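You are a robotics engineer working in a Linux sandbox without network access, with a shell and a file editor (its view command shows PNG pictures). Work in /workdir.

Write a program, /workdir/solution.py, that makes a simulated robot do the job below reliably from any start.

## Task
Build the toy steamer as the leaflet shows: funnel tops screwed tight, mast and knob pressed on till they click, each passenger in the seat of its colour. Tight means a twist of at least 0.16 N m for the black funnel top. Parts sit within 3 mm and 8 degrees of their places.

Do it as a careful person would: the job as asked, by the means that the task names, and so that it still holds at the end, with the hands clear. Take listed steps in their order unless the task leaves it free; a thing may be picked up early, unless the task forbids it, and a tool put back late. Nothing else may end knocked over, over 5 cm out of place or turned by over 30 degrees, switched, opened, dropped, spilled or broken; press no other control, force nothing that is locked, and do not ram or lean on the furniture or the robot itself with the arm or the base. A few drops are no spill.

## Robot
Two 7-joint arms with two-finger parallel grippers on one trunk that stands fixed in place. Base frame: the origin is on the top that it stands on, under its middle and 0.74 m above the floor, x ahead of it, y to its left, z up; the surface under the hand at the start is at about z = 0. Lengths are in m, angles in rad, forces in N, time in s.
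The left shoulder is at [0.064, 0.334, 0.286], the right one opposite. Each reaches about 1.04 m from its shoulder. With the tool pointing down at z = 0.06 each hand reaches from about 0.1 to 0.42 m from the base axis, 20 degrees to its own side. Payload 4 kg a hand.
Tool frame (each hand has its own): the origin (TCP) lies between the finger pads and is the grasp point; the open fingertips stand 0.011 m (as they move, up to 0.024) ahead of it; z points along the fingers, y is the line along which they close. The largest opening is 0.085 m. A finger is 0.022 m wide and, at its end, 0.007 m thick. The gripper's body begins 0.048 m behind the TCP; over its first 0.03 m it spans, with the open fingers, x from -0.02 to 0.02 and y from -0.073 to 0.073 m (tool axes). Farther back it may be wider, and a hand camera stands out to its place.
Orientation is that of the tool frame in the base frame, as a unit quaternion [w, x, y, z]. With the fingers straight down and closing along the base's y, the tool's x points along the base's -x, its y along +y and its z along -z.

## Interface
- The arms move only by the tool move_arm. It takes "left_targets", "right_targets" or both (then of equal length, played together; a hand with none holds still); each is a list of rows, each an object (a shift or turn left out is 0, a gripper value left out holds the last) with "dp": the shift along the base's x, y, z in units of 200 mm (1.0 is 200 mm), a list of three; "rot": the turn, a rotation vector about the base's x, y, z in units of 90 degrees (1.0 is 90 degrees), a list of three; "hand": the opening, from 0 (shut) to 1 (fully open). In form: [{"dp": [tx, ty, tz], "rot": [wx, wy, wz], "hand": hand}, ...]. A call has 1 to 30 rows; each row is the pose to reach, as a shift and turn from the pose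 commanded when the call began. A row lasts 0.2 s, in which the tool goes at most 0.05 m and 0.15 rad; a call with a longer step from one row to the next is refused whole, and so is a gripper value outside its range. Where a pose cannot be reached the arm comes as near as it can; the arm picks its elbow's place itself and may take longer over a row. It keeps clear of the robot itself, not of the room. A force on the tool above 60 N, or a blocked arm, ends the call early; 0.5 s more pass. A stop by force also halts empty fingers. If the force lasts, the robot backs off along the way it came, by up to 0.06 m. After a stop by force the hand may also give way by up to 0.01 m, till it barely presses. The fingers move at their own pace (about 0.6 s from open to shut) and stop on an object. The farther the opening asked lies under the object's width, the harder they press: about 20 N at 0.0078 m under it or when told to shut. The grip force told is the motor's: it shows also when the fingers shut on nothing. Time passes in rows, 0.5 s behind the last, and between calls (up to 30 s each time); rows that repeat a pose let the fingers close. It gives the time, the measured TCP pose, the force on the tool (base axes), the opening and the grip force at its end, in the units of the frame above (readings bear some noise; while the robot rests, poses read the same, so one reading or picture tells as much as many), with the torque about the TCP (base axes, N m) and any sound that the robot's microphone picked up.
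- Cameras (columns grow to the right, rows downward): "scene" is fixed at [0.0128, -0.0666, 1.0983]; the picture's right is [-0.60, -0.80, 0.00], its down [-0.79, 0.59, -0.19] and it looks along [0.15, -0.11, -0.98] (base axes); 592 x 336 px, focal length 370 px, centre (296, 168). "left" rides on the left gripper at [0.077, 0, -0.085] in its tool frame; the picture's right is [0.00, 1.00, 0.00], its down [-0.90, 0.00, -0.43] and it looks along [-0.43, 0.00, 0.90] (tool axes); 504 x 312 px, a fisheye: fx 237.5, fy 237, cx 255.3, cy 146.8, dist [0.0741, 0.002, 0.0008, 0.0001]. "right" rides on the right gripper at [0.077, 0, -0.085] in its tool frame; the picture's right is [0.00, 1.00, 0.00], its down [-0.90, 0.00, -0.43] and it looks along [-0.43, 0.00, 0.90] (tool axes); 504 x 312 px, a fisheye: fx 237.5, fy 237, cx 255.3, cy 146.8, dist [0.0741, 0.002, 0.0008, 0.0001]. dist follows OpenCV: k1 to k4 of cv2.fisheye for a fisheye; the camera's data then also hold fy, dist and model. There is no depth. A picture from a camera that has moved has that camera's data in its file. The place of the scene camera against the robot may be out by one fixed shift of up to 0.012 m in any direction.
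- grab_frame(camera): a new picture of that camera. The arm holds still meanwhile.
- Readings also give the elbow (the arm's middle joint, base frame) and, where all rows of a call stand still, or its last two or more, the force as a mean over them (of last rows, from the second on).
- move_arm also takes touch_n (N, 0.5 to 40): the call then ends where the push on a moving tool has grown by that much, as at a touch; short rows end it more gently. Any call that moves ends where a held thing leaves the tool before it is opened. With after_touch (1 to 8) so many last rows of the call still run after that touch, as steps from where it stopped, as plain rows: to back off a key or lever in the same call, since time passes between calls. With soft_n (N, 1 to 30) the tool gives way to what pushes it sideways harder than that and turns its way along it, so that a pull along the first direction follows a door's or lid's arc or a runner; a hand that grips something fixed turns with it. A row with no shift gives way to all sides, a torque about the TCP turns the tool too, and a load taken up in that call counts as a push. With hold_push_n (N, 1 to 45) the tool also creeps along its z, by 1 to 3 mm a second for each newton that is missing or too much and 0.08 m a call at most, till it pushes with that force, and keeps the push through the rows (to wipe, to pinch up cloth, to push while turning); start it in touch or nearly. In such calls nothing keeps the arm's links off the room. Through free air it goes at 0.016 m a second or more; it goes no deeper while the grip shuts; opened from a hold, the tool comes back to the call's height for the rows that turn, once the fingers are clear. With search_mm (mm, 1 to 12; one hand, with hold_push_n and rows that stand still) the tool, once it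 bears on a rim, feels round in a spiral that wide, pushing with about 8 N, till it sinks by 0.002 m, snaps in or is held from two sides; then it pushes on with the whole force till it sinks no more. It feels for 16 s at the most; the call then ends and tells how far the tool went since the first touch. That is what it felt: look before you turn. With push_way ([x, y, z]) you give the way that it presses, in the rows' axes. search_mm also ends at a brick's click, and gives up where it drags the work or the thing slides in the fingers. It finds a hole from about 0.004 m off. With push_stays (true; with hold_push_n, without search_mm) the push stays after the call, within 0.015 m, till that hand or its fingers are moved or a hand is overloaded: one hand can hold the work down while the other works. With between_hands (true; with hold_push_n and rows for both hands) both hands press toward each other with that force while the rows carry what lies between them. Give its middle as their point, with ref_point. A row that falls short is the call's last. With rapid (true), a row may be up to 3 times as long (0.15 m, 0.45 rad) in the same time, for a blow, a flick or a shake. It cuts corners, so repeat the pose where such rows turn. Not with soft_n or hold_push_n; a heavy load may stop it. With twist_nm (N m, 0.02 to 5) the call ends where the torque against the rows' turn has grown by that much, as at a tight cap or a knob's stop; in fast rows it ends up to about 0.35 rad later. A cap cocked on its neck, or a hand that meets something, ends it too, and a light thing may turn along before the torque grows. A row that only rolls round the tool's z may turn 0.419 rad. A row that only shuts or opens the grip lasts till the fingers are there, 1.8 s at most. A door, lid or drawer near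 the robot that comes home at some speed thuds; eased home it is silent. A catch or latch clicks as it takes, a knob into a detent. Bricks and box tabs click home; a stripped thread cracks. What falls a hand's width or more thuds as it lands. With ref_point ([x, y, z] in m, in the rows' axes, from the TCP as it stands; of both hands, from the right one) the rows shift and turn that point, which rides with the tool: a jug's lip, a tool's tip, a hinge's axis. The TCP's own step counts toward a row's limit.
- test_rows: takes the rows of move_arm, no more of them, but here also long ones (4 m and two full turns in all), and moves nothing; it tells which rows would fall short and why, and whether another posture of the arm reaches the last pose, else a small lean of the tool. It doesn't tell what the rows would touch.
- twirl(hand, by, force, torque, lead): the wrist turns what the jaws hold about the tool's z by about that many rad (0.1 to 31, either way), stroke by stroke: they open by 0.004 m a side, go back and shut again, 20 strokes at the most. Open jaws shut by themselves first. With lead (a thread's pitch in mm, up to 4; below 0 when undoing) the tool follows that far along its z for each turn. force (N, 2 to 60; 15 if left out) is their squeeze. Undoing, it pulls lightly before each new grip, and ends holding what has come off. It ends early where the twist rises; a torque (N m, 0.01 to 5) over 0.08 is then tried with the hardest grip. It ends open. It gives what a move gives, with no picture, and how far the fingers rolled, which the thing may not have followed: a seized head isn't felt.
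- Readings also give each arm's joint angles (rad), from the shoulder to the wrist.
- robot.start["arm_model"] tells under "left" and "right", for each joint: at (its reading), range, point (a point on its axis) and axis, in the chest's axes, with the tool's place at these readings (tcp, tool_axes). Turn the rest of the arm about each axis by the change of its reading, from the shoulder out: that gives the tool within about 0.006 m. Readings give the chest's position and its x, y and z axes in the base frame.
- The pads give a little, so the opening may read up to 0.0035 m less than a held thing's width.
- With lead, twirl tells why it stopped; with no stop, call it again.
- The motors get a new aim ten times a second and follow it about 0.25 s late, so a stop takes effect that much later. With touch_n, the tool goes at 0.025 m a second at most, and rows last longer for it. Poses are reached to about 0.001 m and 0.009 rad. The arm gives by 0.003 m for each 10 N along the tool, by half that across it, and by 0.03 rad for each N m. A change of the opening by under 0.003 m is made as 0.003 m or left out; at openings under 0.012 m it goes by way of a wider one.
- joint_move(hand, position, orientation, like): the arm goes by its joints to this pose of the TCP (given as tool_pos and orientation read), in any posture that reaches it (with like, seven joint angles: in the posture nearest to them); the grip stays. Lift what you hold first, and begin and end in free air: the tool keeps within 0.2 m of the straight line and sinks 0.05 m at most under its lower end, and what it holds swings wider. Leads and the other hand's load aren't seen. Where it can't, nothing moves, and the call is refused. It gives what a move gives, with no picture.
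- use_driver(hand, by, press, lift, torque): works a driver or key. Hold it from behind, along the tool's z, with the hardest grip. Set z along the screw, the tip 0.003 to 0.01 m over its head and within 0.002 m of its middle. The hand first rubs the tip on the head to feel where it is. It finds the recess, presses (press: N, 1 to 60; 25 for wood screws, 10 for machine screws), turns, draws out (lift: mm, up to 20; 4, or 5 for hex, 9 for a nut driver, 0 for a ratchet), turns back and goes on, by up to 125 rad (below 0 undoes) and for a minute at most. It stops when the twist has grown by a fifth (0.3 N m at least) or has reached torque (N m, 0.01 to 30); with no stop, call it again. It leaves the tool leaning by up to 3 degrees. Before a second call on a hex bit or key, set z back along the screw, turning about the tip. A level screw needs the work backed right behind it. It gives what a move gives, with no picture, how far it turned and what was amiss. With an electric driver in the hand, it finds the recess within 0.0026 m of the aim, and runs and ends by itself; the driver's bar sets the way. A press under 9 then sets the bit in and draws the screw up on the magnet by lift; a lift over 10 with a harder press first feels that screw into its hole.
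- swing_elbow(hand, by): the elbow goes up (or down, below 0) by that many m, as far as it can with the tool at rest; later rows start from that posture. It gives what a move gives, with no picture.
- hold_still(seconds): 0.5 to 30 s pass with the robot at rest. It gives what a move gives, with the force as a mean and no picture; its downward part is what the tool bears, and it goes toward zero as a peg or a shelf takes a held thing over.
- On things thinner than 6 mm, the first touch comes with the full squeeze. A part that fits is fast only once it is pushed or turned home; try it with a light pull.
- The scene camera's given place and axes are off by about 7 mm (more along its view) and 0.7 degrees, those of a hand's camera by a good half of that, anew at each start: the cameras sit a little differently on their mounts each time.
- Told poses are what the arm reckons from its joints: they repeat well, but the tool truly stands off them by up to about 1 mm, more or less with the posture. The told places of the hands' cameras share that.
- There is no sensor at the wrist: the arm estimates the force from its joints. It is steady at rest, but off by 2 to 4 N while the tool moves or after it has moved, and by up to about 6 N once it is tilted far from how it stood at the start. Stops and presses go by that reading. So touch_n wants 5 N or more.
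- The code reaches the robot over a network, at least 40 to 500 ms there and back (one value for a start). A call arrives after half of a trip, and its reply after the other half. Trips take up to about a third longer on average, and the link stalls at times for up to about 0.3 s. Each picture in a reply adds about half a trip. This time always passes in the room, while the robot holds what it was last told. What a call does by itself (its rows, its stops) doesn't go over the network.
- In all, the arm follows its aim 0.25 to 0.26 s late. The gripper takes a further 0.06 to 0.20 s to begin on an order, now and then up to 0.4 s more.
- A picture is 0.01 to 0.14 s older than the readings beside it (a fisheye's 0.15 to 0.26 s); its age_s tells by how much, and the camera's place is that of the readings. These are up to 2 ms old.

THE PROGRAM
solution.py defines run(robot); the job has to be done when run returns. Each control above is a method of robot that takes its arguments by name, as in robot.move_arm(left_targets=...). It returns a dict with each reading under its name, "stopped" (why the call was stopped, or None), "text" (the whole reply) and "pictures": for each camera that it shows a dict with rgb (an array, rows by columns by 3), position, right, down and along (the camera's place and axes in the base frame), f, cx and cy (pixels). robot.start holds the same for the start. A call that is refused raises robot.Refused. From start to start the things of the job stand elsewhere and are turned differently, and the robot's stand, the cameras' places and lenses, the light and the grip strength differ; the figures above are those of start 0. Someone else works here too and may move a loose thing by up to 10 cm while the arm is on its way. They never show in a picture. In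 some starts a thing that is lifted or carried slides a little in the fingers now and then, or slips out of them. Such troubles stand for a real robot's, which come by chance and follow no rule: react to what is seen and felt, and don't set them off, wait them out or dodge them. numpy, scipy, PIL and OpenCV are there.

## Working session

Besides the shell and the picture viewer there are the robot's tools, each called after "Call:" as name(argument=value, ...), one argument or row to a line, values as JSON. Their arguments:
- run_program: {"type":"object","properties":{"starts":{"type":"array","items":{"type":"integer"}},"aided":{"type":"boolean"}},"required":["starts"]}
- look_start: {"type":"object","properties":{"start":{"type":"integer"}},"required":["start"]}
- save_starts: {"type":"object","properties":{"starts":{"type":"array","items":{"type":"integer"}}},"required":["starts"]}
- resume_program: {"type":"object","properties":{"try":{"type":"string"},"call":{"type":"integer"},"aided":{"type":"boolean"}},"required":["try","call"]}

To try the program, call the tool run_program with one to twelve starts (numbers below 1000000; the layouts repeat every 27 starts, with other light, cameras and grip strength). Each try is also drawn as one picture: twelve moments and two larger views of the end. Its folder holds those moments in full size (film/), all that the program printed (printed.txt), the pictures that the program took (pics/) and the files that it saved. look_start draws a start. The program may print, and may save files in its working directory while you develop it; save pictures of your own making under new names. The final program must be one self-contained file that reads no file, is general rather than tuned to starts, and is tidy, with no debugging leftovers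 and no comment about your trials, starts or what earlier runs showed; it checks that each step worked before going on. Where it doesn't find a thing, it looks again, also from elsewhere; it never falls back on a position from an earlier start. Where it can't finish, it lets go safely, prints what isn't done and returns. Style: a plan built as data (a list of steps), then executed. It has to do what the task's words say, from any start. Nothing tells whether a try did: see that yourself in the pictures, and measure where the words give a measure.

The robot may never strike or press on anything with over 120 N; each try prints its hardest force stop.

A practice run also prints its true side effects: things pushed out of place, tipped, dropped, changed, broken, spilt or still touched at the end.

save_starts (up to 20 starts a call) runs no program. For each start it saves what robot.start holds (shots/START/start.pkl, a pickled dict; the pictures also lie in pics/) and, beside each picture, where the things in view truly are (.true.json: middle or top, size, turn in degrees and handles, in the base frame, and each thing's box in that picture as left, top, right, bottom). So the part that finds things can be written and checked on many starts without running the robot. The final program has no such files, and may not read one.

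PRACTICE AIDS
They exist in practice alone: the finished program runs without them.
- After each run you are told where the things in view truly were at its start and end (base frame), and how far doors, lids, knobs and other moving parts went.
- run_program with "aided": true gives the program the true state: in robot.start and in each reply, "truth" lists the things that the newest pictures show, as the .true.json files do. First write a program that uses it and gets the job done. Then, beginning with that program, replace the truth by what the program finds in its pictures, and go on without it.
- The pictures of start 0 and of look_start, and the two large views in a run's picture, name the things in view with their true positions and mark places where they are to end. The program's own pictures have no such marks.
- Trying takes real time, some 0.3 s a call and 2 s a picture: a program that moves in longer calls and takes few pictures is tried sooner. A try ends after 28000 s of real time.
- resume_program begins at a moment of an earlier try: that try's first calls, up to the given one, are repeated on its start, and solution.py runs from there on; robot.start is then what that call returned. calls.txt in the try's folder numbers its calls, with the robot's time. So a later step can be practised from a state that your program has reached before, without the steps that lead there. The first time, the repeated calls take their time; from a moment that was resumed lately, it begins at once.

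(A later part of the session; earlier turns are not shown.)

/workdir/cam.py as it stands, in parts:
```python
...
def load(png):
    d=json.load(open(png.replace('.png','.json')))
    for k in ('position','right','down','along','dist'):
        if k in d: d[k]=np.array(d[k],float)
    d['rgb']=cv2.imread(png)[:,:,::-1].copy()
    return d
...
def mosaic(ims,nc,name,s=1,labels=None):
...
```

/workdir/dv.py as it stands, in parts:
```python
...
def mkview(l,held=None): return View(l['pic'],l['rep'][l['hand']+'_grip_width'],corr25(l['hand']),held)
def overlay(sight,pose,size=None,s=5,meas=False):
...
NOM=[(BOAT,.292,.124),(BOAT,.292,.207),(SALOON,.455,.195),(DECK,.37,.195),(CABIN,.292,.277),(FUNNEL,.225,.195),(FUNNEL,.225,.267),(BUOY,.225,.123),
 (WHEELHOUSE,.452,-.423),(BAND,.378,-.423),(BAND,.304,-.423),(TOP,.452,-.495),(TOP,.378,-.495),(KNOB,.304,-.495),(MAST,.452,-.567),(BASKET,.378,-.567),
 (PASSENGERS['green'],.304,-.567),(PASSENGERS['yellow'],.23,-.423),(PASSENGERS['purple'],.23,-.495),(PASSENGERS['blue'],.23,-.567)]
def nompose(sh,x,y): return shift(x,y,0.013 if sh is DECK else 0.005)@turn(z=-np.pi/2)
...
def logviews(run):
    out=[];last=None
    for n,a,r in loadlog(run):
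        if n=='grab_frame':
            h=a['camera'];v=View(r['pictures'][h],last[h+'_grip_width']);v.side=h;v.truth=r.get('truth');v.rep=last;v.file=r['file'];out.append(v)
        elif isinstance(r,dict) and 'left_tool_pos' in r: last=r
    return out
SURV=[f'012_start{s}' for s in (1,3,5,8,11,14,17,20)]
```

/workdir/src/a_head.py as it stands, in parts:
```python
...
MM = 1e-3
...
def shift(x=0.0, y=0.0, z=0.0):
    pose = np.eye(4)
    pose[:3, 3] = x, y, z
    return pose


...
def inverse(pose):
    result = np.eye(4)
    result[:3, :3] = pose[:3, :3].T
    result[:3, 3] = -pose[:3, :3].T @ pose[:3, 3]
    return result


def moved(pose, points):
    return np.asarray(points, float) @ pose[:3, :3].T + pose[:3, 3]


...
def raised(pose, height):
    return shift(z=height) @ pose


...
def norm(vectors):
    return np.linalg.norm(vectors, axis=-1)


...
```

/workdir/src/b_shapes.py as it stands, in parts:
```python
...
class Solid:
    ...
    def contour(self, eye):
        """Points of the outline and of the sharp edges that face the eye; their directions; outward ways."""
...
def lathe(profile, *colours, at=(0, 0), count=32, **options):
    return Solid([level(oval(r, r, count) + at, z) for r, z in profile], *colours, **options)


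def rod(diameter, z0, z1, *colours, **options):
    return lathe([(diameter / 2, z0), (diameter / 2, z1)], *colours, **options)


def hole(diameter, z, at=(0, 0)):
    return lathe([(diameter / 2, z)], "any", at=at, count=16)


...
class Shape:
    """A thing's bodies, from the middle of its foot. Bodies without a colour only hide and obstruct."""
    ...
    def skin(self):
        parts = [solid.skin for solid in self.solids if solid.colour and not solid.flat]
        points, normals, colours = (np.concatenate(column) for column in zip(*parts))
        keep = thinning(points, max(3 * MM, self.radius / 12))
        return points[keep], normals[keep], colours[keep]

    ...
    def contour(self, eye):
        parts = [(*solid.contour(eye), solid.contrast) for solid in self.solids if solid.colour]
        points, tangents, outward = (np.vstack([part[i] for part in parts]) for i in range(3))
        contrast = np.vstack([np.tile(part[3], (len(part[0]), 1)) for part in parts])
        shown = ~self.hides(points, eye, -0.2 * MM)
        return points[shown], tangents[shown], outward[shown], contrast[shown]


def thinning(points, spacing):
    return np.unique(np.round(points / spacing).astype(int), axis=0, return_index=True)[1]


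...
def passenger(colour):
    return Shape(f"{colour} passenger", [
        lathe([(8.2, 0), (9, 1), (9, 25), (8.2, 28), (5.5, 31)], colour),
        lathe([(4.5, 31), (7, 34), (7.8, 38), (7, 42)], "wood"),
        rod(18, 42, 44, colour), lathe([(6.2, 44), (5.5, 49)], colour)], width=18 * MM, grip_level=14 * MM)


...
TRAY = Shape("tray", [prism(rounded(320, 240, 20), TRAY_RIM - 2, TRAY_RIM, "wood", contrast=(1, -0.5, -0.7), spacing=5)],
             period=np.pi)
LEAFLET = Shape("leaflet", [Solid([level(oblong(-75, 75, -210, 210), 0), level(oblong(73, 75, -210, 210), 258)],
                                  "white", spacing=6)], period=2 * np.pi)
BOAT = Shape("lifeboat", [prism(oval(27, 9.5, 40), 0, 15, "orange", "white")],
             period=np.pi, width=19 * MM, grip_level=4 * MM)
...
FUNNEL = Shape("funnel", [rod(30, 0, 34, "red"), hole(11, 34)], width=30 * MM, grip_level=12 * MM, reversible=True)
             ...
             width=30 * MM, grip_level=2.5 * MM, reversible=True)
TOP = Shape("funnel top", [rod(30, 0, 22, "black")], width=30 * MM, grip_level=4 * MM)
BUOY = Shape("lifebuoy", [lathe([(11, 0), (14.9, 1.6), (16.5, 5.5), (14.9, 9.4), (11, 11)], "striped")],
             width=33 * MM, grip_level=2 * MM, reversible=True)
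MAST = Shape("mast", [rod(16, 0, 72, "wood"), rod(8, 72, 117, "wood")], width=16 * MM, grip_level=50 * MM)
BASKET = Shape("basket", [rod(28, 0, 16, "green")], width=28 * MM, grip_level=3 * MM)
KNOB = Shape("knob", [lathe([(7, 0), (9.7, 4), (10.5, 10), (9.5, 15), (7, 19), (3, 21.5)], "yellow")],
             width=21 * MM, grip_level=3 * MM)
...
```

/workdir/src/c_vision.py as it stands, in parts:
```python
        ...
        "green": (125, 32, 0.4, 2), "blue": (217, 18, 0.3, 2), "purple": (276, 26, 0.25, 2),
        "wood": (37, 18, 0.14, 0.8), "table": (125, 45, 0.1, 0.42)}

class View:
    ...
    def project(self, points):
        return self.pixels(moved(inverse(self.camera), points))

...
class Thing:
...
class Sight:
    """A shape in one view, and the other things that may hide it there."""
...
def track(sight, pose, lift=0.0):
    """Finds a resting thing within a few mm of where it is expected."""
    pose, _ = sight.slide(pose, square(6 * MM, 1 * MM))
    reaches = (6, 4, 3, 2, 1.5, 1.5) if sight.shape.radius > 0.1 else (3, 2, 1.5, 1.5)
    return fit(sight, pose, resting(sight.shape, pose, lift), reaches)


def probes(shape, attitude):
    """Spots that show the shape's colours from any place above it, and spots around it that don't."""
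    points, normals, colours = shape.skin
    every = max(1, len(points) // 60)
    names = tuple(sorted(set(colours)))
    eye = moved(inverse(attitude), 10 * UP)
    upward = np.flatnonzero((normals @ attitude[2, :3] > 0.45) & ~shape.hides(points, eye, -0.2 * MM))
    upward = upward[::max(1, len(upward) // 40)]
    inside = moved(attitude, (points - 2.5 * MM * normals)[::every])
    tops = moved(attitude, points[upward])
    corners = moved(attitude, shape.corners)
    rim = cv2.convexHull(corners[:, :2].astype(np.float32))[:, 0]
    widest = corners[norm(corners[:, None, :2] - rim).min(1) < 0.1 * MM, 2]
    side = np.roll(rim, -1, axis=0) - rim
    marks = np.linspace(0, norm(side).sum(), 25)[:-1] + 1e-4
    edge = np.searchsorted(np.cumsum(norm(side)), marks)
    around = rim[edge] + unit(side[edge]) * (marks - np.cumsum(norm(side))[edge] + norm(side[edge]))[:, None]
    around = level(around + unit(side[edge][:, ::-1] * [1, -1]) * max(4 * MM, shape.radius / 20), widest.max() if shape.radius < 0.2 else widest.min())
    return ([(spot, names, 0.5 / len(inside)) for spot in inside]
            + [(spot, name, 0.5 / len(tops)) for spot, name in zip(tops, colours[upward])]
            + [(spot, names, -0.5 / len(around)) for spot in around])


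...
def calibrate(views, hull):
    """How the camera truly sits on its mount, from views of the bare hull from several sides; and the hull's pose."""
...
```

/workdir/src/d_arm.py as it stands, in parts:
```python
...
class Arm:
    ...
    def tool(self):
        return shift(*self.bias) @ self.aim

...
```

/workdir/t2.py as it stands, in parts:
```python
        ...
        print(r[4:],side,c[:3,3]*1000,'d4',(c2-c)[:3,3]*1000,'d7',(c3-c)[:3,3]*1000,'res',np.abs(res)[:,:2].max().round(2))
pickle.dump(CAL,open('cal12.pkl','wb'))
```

View /workdir/v/a.png

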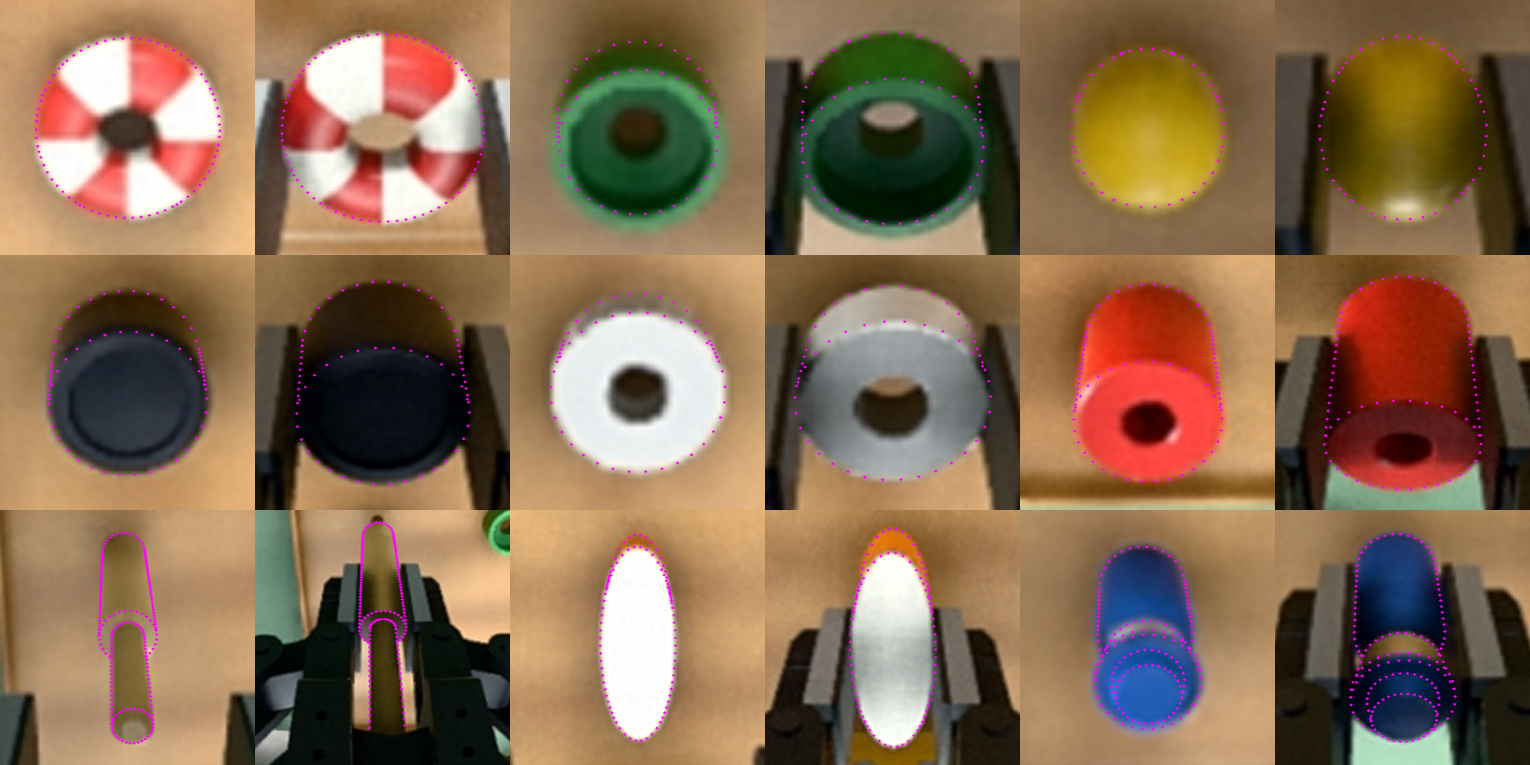

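```bash
cd /workdir; python - <<'EOF'
s=open('src/b_shapes.py').read()
def rep(a,b):
    global s
    assert a in s,a
    s=s.replace(a,b)
rep('[(11, 0), (14.9, 1.6), (16.5, 5.5), (14.9, 9.4), (11, 11)]','[(15.2, 0), (16.6, 2), (16.6, 9), (15.2, 11)]')
rep('rod(8, 72, 117, "wood")','rod(9, 72, 117, "wood")')
rep('[rod(28, 0, 16, "green")], width=28 * MM','[rod(27, 0, 16, "green"), hole(22, 16)], width=27 * MM')
rep('[lathe([(7, 0), (9.7, 4), (10.5, 10), (9.5, 15), (7, 19), (3, 21.5)], "yellow")]','[lathe([(8.8, 0), (10.3, 5), (10.8, 10), (10.2, 14), (8.4, 17.5), (5.7, 20.2), (2.4, 21.7)], "yellow")]')
rep('[rod(30, 0, 22, "black")], width=30 * MM, grip_level=4 * MM','[rod(29.8, 0, 22, "black")], width=30 * MM, grip_level=6 * MM')
rep('''[(8.2, 0), (9, 1), (9, 25), (8.2, 28), (5.5, 31)]''','[(8.2, 0), (8.9, 1), (8.9, 26), (7.9, 29), (5.5, 31.5)]')
rep('[(4.5, 31), (7, 34), (7.8, 38), (7, 42)]','[(4.5, 31.5), (7.2, 35), (8, 39), (7.2, 43)]')
rep('rod(18, 42, 44, colour), lathe([(6.2, 44), (5.5, 49)], colour)','rod(17.8, 43, 45, colour), lathe([(6.1, 45), (5.5, 49)], colour)')
open('src/b_shapes.py','w').write(s)
EOF
cat >> dv.py <<'EOF'
def truthings(truth):
    hull=[x for x in truth if 'hull' in x['name']][0];dy=[x for x in truth if 'wheelhouse' in x['name']][0]['centre'][1]+0.423
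    out=[Thing(sh,nompose(sh,x,y+dy)) for sh,x,y in NOM if sh is not FUNNEL]
    out+=[Thing(FUNNEL,shift(*x['centre'][:2],x['foot_top_z'][0])) for x in truth if x['name']=='red funnel']
    return out,dy
EOF
cat > t6.py <<'EOF'
from dv import *
CAL=pickle.load(open('cal12.pkl','rb'))
st={}
for r in SURV:
    V=logviews(r);things,dy=truthings(V[3].truth)
    for i in (0,1,2,3,9,10,11):
        v=V[i];v.camera=v.told@CAL[r,v.side]
        for t in things+[Thing(TRAY,shift(.34,.195+dy)),Thing(TRAY,shift(.34,-.495+dy)),Thing(LEAFLET,shift(.567,-.15+dy))]:
            s=Sight(v,t.shape,[o for o in things if o is not t and norm(o.position-t.position)<0.25])
            if s.contour(t.pose)[4]<(0.7 if t.shape.radius<0.1 else 0.25): continue
            d=norm(v.camera[:3,3]-t.position)
            if d>0.45 and t.shape.radius<0.1: continue
            m=track(s,t.pose);st.setdefault(t.shape.name,[]).append([m.on_edges,m.in_colour,*(m.pose-t.pose)[:2,3]*1000,SURV.index(r),i])
for k,a in st.items():
    a=np.array(a);print(f'{k:18s}{len(a):3d} edges',np.percentile(a[:,0],[0,10,50]),'colour',np.percentile(a[:,1],[0,10,50]),a[a[:,1].argmin(),4:],'xy',np.median(a[:,2:4],0),'max',norm(a[:,2:4]).max().round(1))
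EOF
time python t6.py
```

```text
wheelhouse         16 edges [0.78 0.79 0.82] colour [0.83 0.88 0.95] [2. 1.] xy [-0.45 -0.34] max 1.8
funnel band        47 edges [0.85 0.88 0.95] colour [0.83 0.85 0.92] [2. 2.] xy [-0.18 -0.32] max 1.5
funnel top         27 edges [0.83 0.88 0.95] colour [0.84 0.9  0.99] [7. 0.] xy [-0.25 -0.45] max 1.5
knob               23 edges [0.89 0.95 1.  ] colour [0.75 0.77 0.88] [3. 0.] xy [-0.19  0.04] max 1.4
mast                8 edges [0.61 0.7  0.77] colour [1. 1. 1.] [0. 0.] xy [-0.41 -0.23] max 1.5
basket             16 edges [0.68 0.73 0.79] colour [0.   0.   0.08] [4. 0.] xy [-0.11  0.04] max 1.8
green passenger    17 edges [0.7  0.72 0.84] colour [0.6  0.69 0.78] [1. 1.] xy [-0.13 -0.21] max 1.7
yellow passenger   23 edges [0.65 0.72 0.79] colour [0.82 0.84 0.91] [3. 1.] xy [ 0.04 -0.04] max 1.4
purple passenger   24 edges [0.73 0.8  0.85] colour [0.52 0.55 0.71] [1. 1.] xy [-0.06 -0.1 ] max 1.6
blue passenger     18 edges [0.76 0.78 0.83] colour [0.65 0.69 0.89] [1. 0.] xy [-0.23 -0.18] max 1.6
tray               72 edges [0.49 0.62 0.96] colour [0. 0. 0.] [0. 0.] xy [ 1.36 -0.94] max 12.6
leaflet             8 edges [0.84 0.85 0.88] colour [0.47 0.61 0.82] [6. 3.] xy [ 2.91 -0.08] max 6.0
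lifeboat           35 edges [0.74 0.76 0.9 ] colour [0.91 0.96 1.  ] [6. 9.] xy [-0.09  0.43] max 2.0
saloon              9 edges [0.7  0.86 0.95] colour [0.86 0.86 0.9 ] [ 2. 10.] xy [-0.26  0.43] max 1.3
upper deck         16 edges [0.98 0.98 1.  ] colour [0.96 0.97 1.  ] [ 5. 10.] xy [-0.26  0.55] max 1.7
cabin              24 edges [0.73 0.78 0.83] colour [0.49 0.75 0.85] [ 2. 11.] xy [0.01 0.39] max 3.2
lifebuoy           17 edges [0.56 0.56 0.7 ] colour [0.9  0.92 0.97] [6. 9.] xy [-0.37  0.33] max 6.0
funnel             45 edges [0.87 0.9  0.97] colour [0.88 0.91 0.94] [ 7. 10.] xy [0.08 0.8 ] max 2.5
real	0m12.379s
user	0m12.465s
sys	0m0.096s
```

```bash
cd /workdir; python - <<'EOF'
s=open('src/b_shapes.py').read()
def rep(a,b):
    global s
    assert a in s,a
    s=s.replace(a,b)
rep('''        keep = thinning(points, max(3 * MM, self.radius / 12))
''','''        spacing = max(3 * MM, self.radius / 12)
        keep = thinning(points + spacing * normals, spacing)
''')
rep('rod(27, 0, 16, "green")','rod(27, 0, 16, "green", "greenish")')
open('src/b_shapes.py','w').write(s)
s=open('src/c_vision.py').read()
rep('''"table": (125, 45, 0.1, 0.42)}''','''"table": (125, 45, 0.1, 0.42), "greenish": (125, 45, 0.1, 2)}''')
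rep('''[(spot, names, 0.5 / len(inside)) for spot in inside]''','''[(spot, tuple(name for name in names if name != "greenish"), 0.5 / len(inside)) for spot in inside]''')
open('src/c_vision.py','w').write(s)
s=open('t6.py').read()
s=s.replace("st={}","st={};ims=[]").replace("m=track(s,t.pose);","m=track(s,t.pose)\n            if norm((m.pose-t.pose)[:2,3])>(0.0022 if t.shape.radius<.1 else 0.006) or not m.good: ims.append(overlay(s,m.pose,s=None))\n            ")
s+="print(len(ims));mosaic(ims[:18],6,'v/a.png',0.85)\n"
open('t6.py','w').write(s)
EOF
python t6.py | grep -E "tray|basket|leaf|^[0-9]"
```

```text
basket             16 edges [0.68 0.73 0.79] colour [0.91 0.99 1.  ] [1. 1.] xy [-0.11  0.04] max 1.8
tray               72 edges [0.49 0.62 0.96] colour [0.33 0.77 1.  ] [3. 2.] xy [ 1.36 -0.94] max 12.6
leaflet             8 edges [0.84 0.85 0.88] colour [0.47 0.61 0.82] [6. 3.] xy [ 2.91 -0.08] max 6.0
18
```

View /workdir/v/a.png

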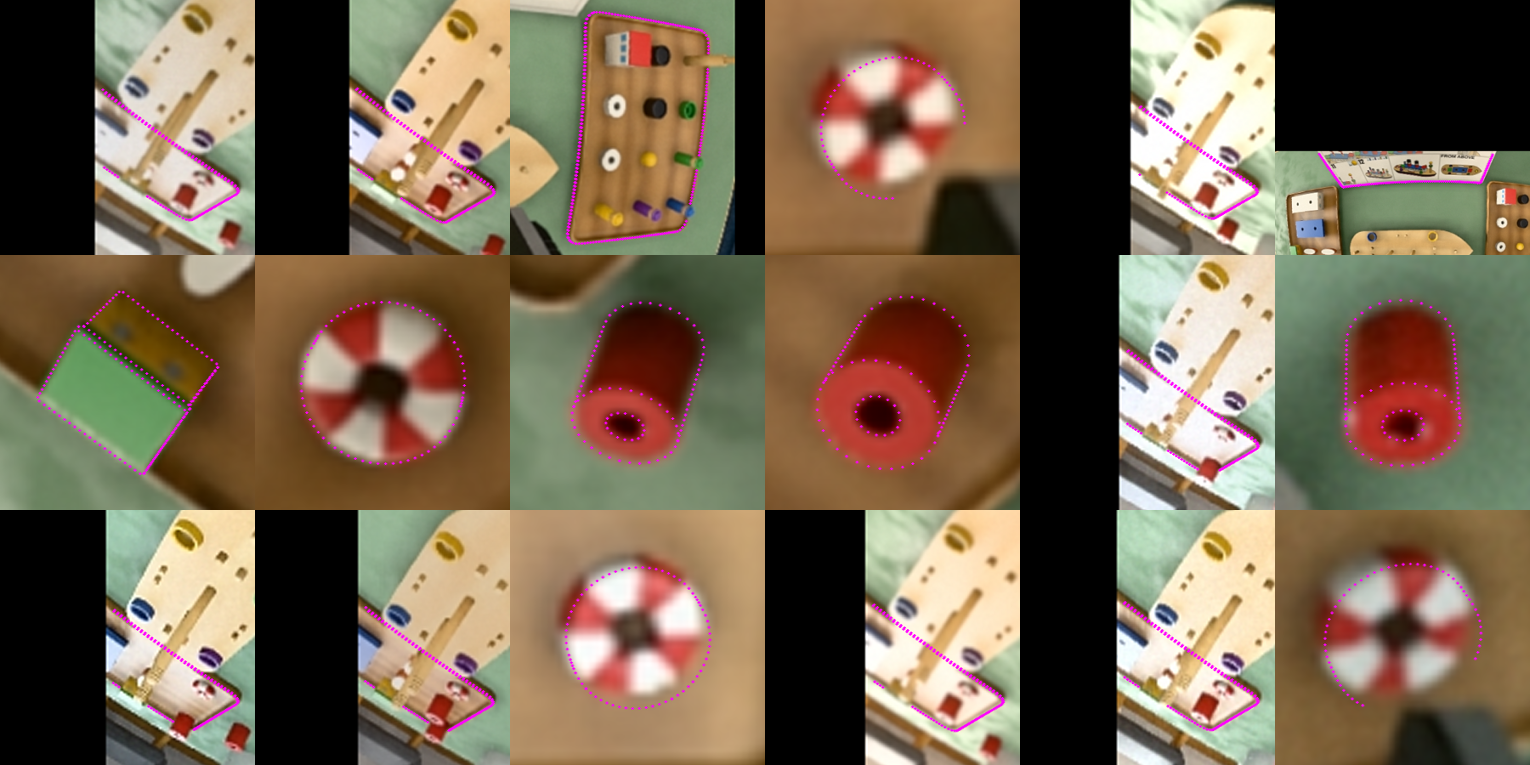

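```bash
cd /workdir; cat > t7.py <<'EOF'
from dv import *
CAL=pickle.load(open('cal12.pkl','rb'))
items=[]
for r in SURV:
    V=logviews(r);things,dy=truthings(V[3].truth);b=[t for t in things if t.shape is BUOY][0];bo=[t for t in things if t.shape is BOAT][0]
    for i in (3,4,9,10):
        v=V[i];v.camera=v.told@CAL[r,v.side]
        if Sight(v,BUOY).contour(b.pose)[4]<0.7: continue
        off=(track(Sight(v,BOAT),bo.pose).pose-bo.pose)[:3,3];items.append((v,shift(*off)@b.pose,False))
A=pickle.load(open('runs/005_start25/log.pkl','rb'));B=pickle.load(open('runs/010_start25/log.pkl','rb'));T={l['tag']:l for l in B}
for l in [A[18],A[21],A[19],T['pre_buoy'],T['hand_buoy']]:
    v=mkview(l);hand=l['tag'].startswith('hand');off=(v.tool[:3,3]-l['rep'][l['hand']+'_tool_pos']);items.append((v,shift(*off)@raised(nompose(None,.225,.123),0.02*hand),hand))
for name,so in {'cur':BUOY.solids,'cur+h':BUOY.solids+[hole(11,11)],'rod10':[rod(33,0,10,'striped'),hole(11,10)],'rod11':[rod(33,0,11,'striped'),hole(11,11)],
  'rod12':[rod(33,0,12,'striped'),hole(11,12)],'r2':[lathe([(15.2,0),(16.6,2),(16.3,11)],'striped'),hole(11,11)],'r3':[lathe([(15.2,0),(16.6,2),(16.3,10)],'striped'),hole(11.5,10)]}.items():
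    sh=Shape('b',so);a=[]
    for v,P,h in items:
        m=track(Sight(v,sh,in_hand=h),P);a.append([m.on_edges,norm((m.pose-P)[:2,3])*1000])
    a=np.array(a);print(name,np.percentile(a[:-5,0],[0,10,50]),np.percentile(a[:-5,1],[50,90,100]),'close',a[-5:,0],a[-5:,1])
EOF
python t7.py
```

```text
cur [0.52 0.58 0.67] [0.41 0.85 5.15] close [0.93 0.86 0.75 0.89 0.81] [0.51 0.67 0.46 0.67 0.55]
cur+h [0.62 0.68 0.72] [0.33 0.53 0.83] close [0.86 0.8  0.79 0.81 0.72] [0.53 0.62 0.49 0.71 0.55]
rod10 [0.62 0.64 0.69] [0.39 0.73 1.08] close [0.78 0.71 0.79 0.69 0.56] [0.63 0.53 0.62 0.97 1.38]
rod11 [0.6  0.63 0.66] [0.99 1.32 1.58] close [0.77 0.72 0.77 0.6  0.42] [0.81 1.2  0.65 1.62 1.98]
rod12 [0.58 0.61 0.64] [1.78 2.05 2.24] close [0.74 0.71 0.77 0.62 0.4 ] [1.04 2.48 0.65 2.12 5.03]
r2 [0.61 0.65 0.69] [0.87 1.22 1.35] close [0.77 0.66 0.85 0.72 0.53] [0.7  1.36 0.86 1.16 2.08]
r3 [0.61 0.63 0.68] [0.27 0.58 0.84] close [0.77 0.75 0.85 0.74 0.6 ] [0.47 0.16 0.77 0.75 1.04]
```

```bash
cd /workdir; python - <<'EOF'
s=open('src/b_shapes.py').read()
a='[lathe([(15.2, 0), (16.6, 2), (16.6, 9), (15.2, 11)], "striped")],\n             width'
assert a in s
s=s.replace(a,'[lathe([(15.2, 0), (16.6, 2), (16.6, 8.5), (15.4, 10.3)], "striped"), hole(11.3, 10.3)],\n             width')
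open('src/b_shapes.py','w').write(s)
EOF
python - <<'EOF'
from dv import *
CAL=pickle.load(open('cal12.pkl','rb'))
ims=[]
for r,i in (('012_start3',11),('012_start20',11),('012_start3',7),('012_start3',2),('012_start20',5),('012_start20',14)):
    v=logviews(r)[i];v.camera=v.told@CAL[r,v.side];im=v.rgb.astype(np.uint8).copy()
    sh=Shape('p',[rod(100,0,60,'x',spacing=6),rod(50,60,400,'x',spacing=12)])
    for s,p in ((sh,np.eye(4)),(Shape('b',[rod(94,0,330,'x',spacing=8)]),shift(.06,.33)),(Shape('b',[rod(94,0,330,'x',spacing=8)]),shift(.06,-.33))):
        for q in v.project(moved(p,s.contour(moved(inverse(p),v.camera[:3,3]))[0])): cv2.circle(im,tuple(q.astype(int).tolist()),1,(255,0,255),-1)
    ims.append(im)
mosaic(ims,3,'v/a.png')
EOF
```

```text
(no output)
```

View /workdir/v/a.png

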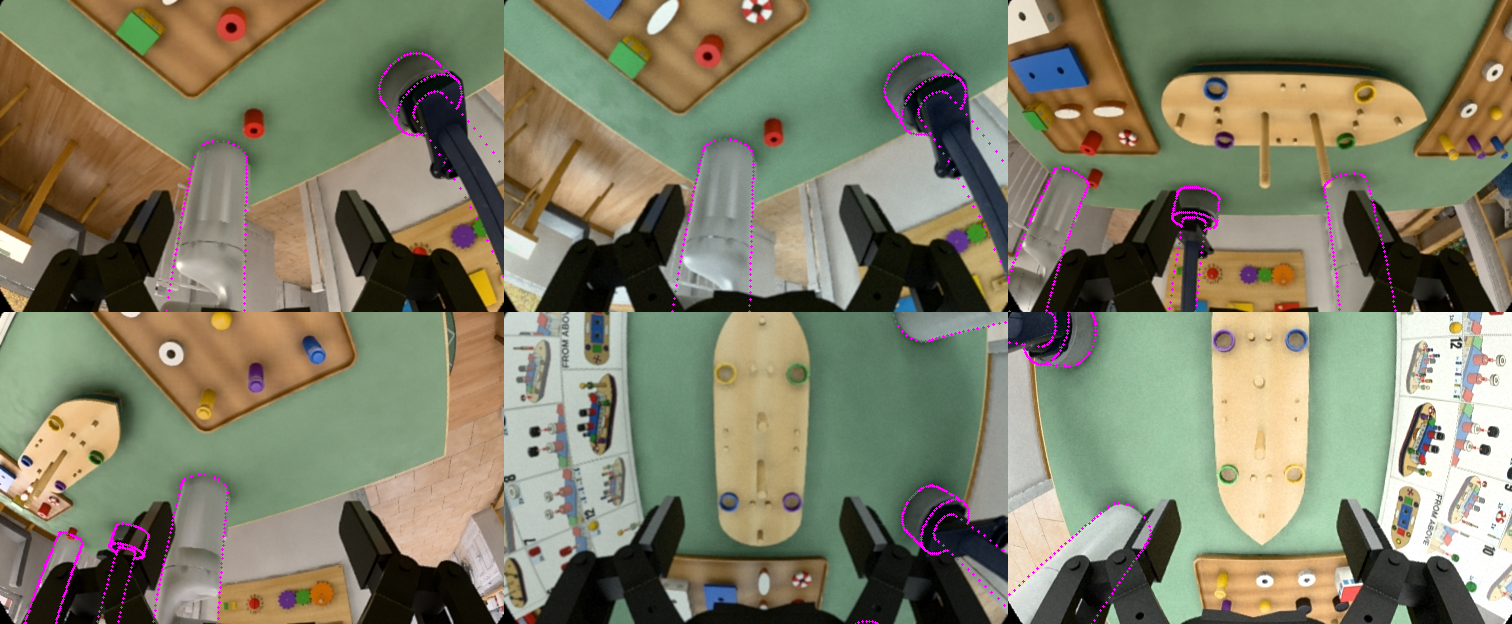

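```bash
cd /workdir; ls; wc -l src/*.py
```

```text
cal12.pkl
cal25.npy
cal25b.npy
cam.py
devtail.py
dv.py
ex_common.py
hc.pkl
leaf.py
lib0.py
m1.py
m2.py
m3.py
m4.py
m5.py
m6.py
meas.py
pics
runs
shots
solution.py
src
start0
t1.py
t2.py
t3.py
t4.py
t5.py
t6.py
t7.py
tab.py
tab.txt
v
   75 src/a_head.py
  269 src/b_shapes.py
  372 src/c_vision.py
  113 src/d_arm.py
  829 total
```

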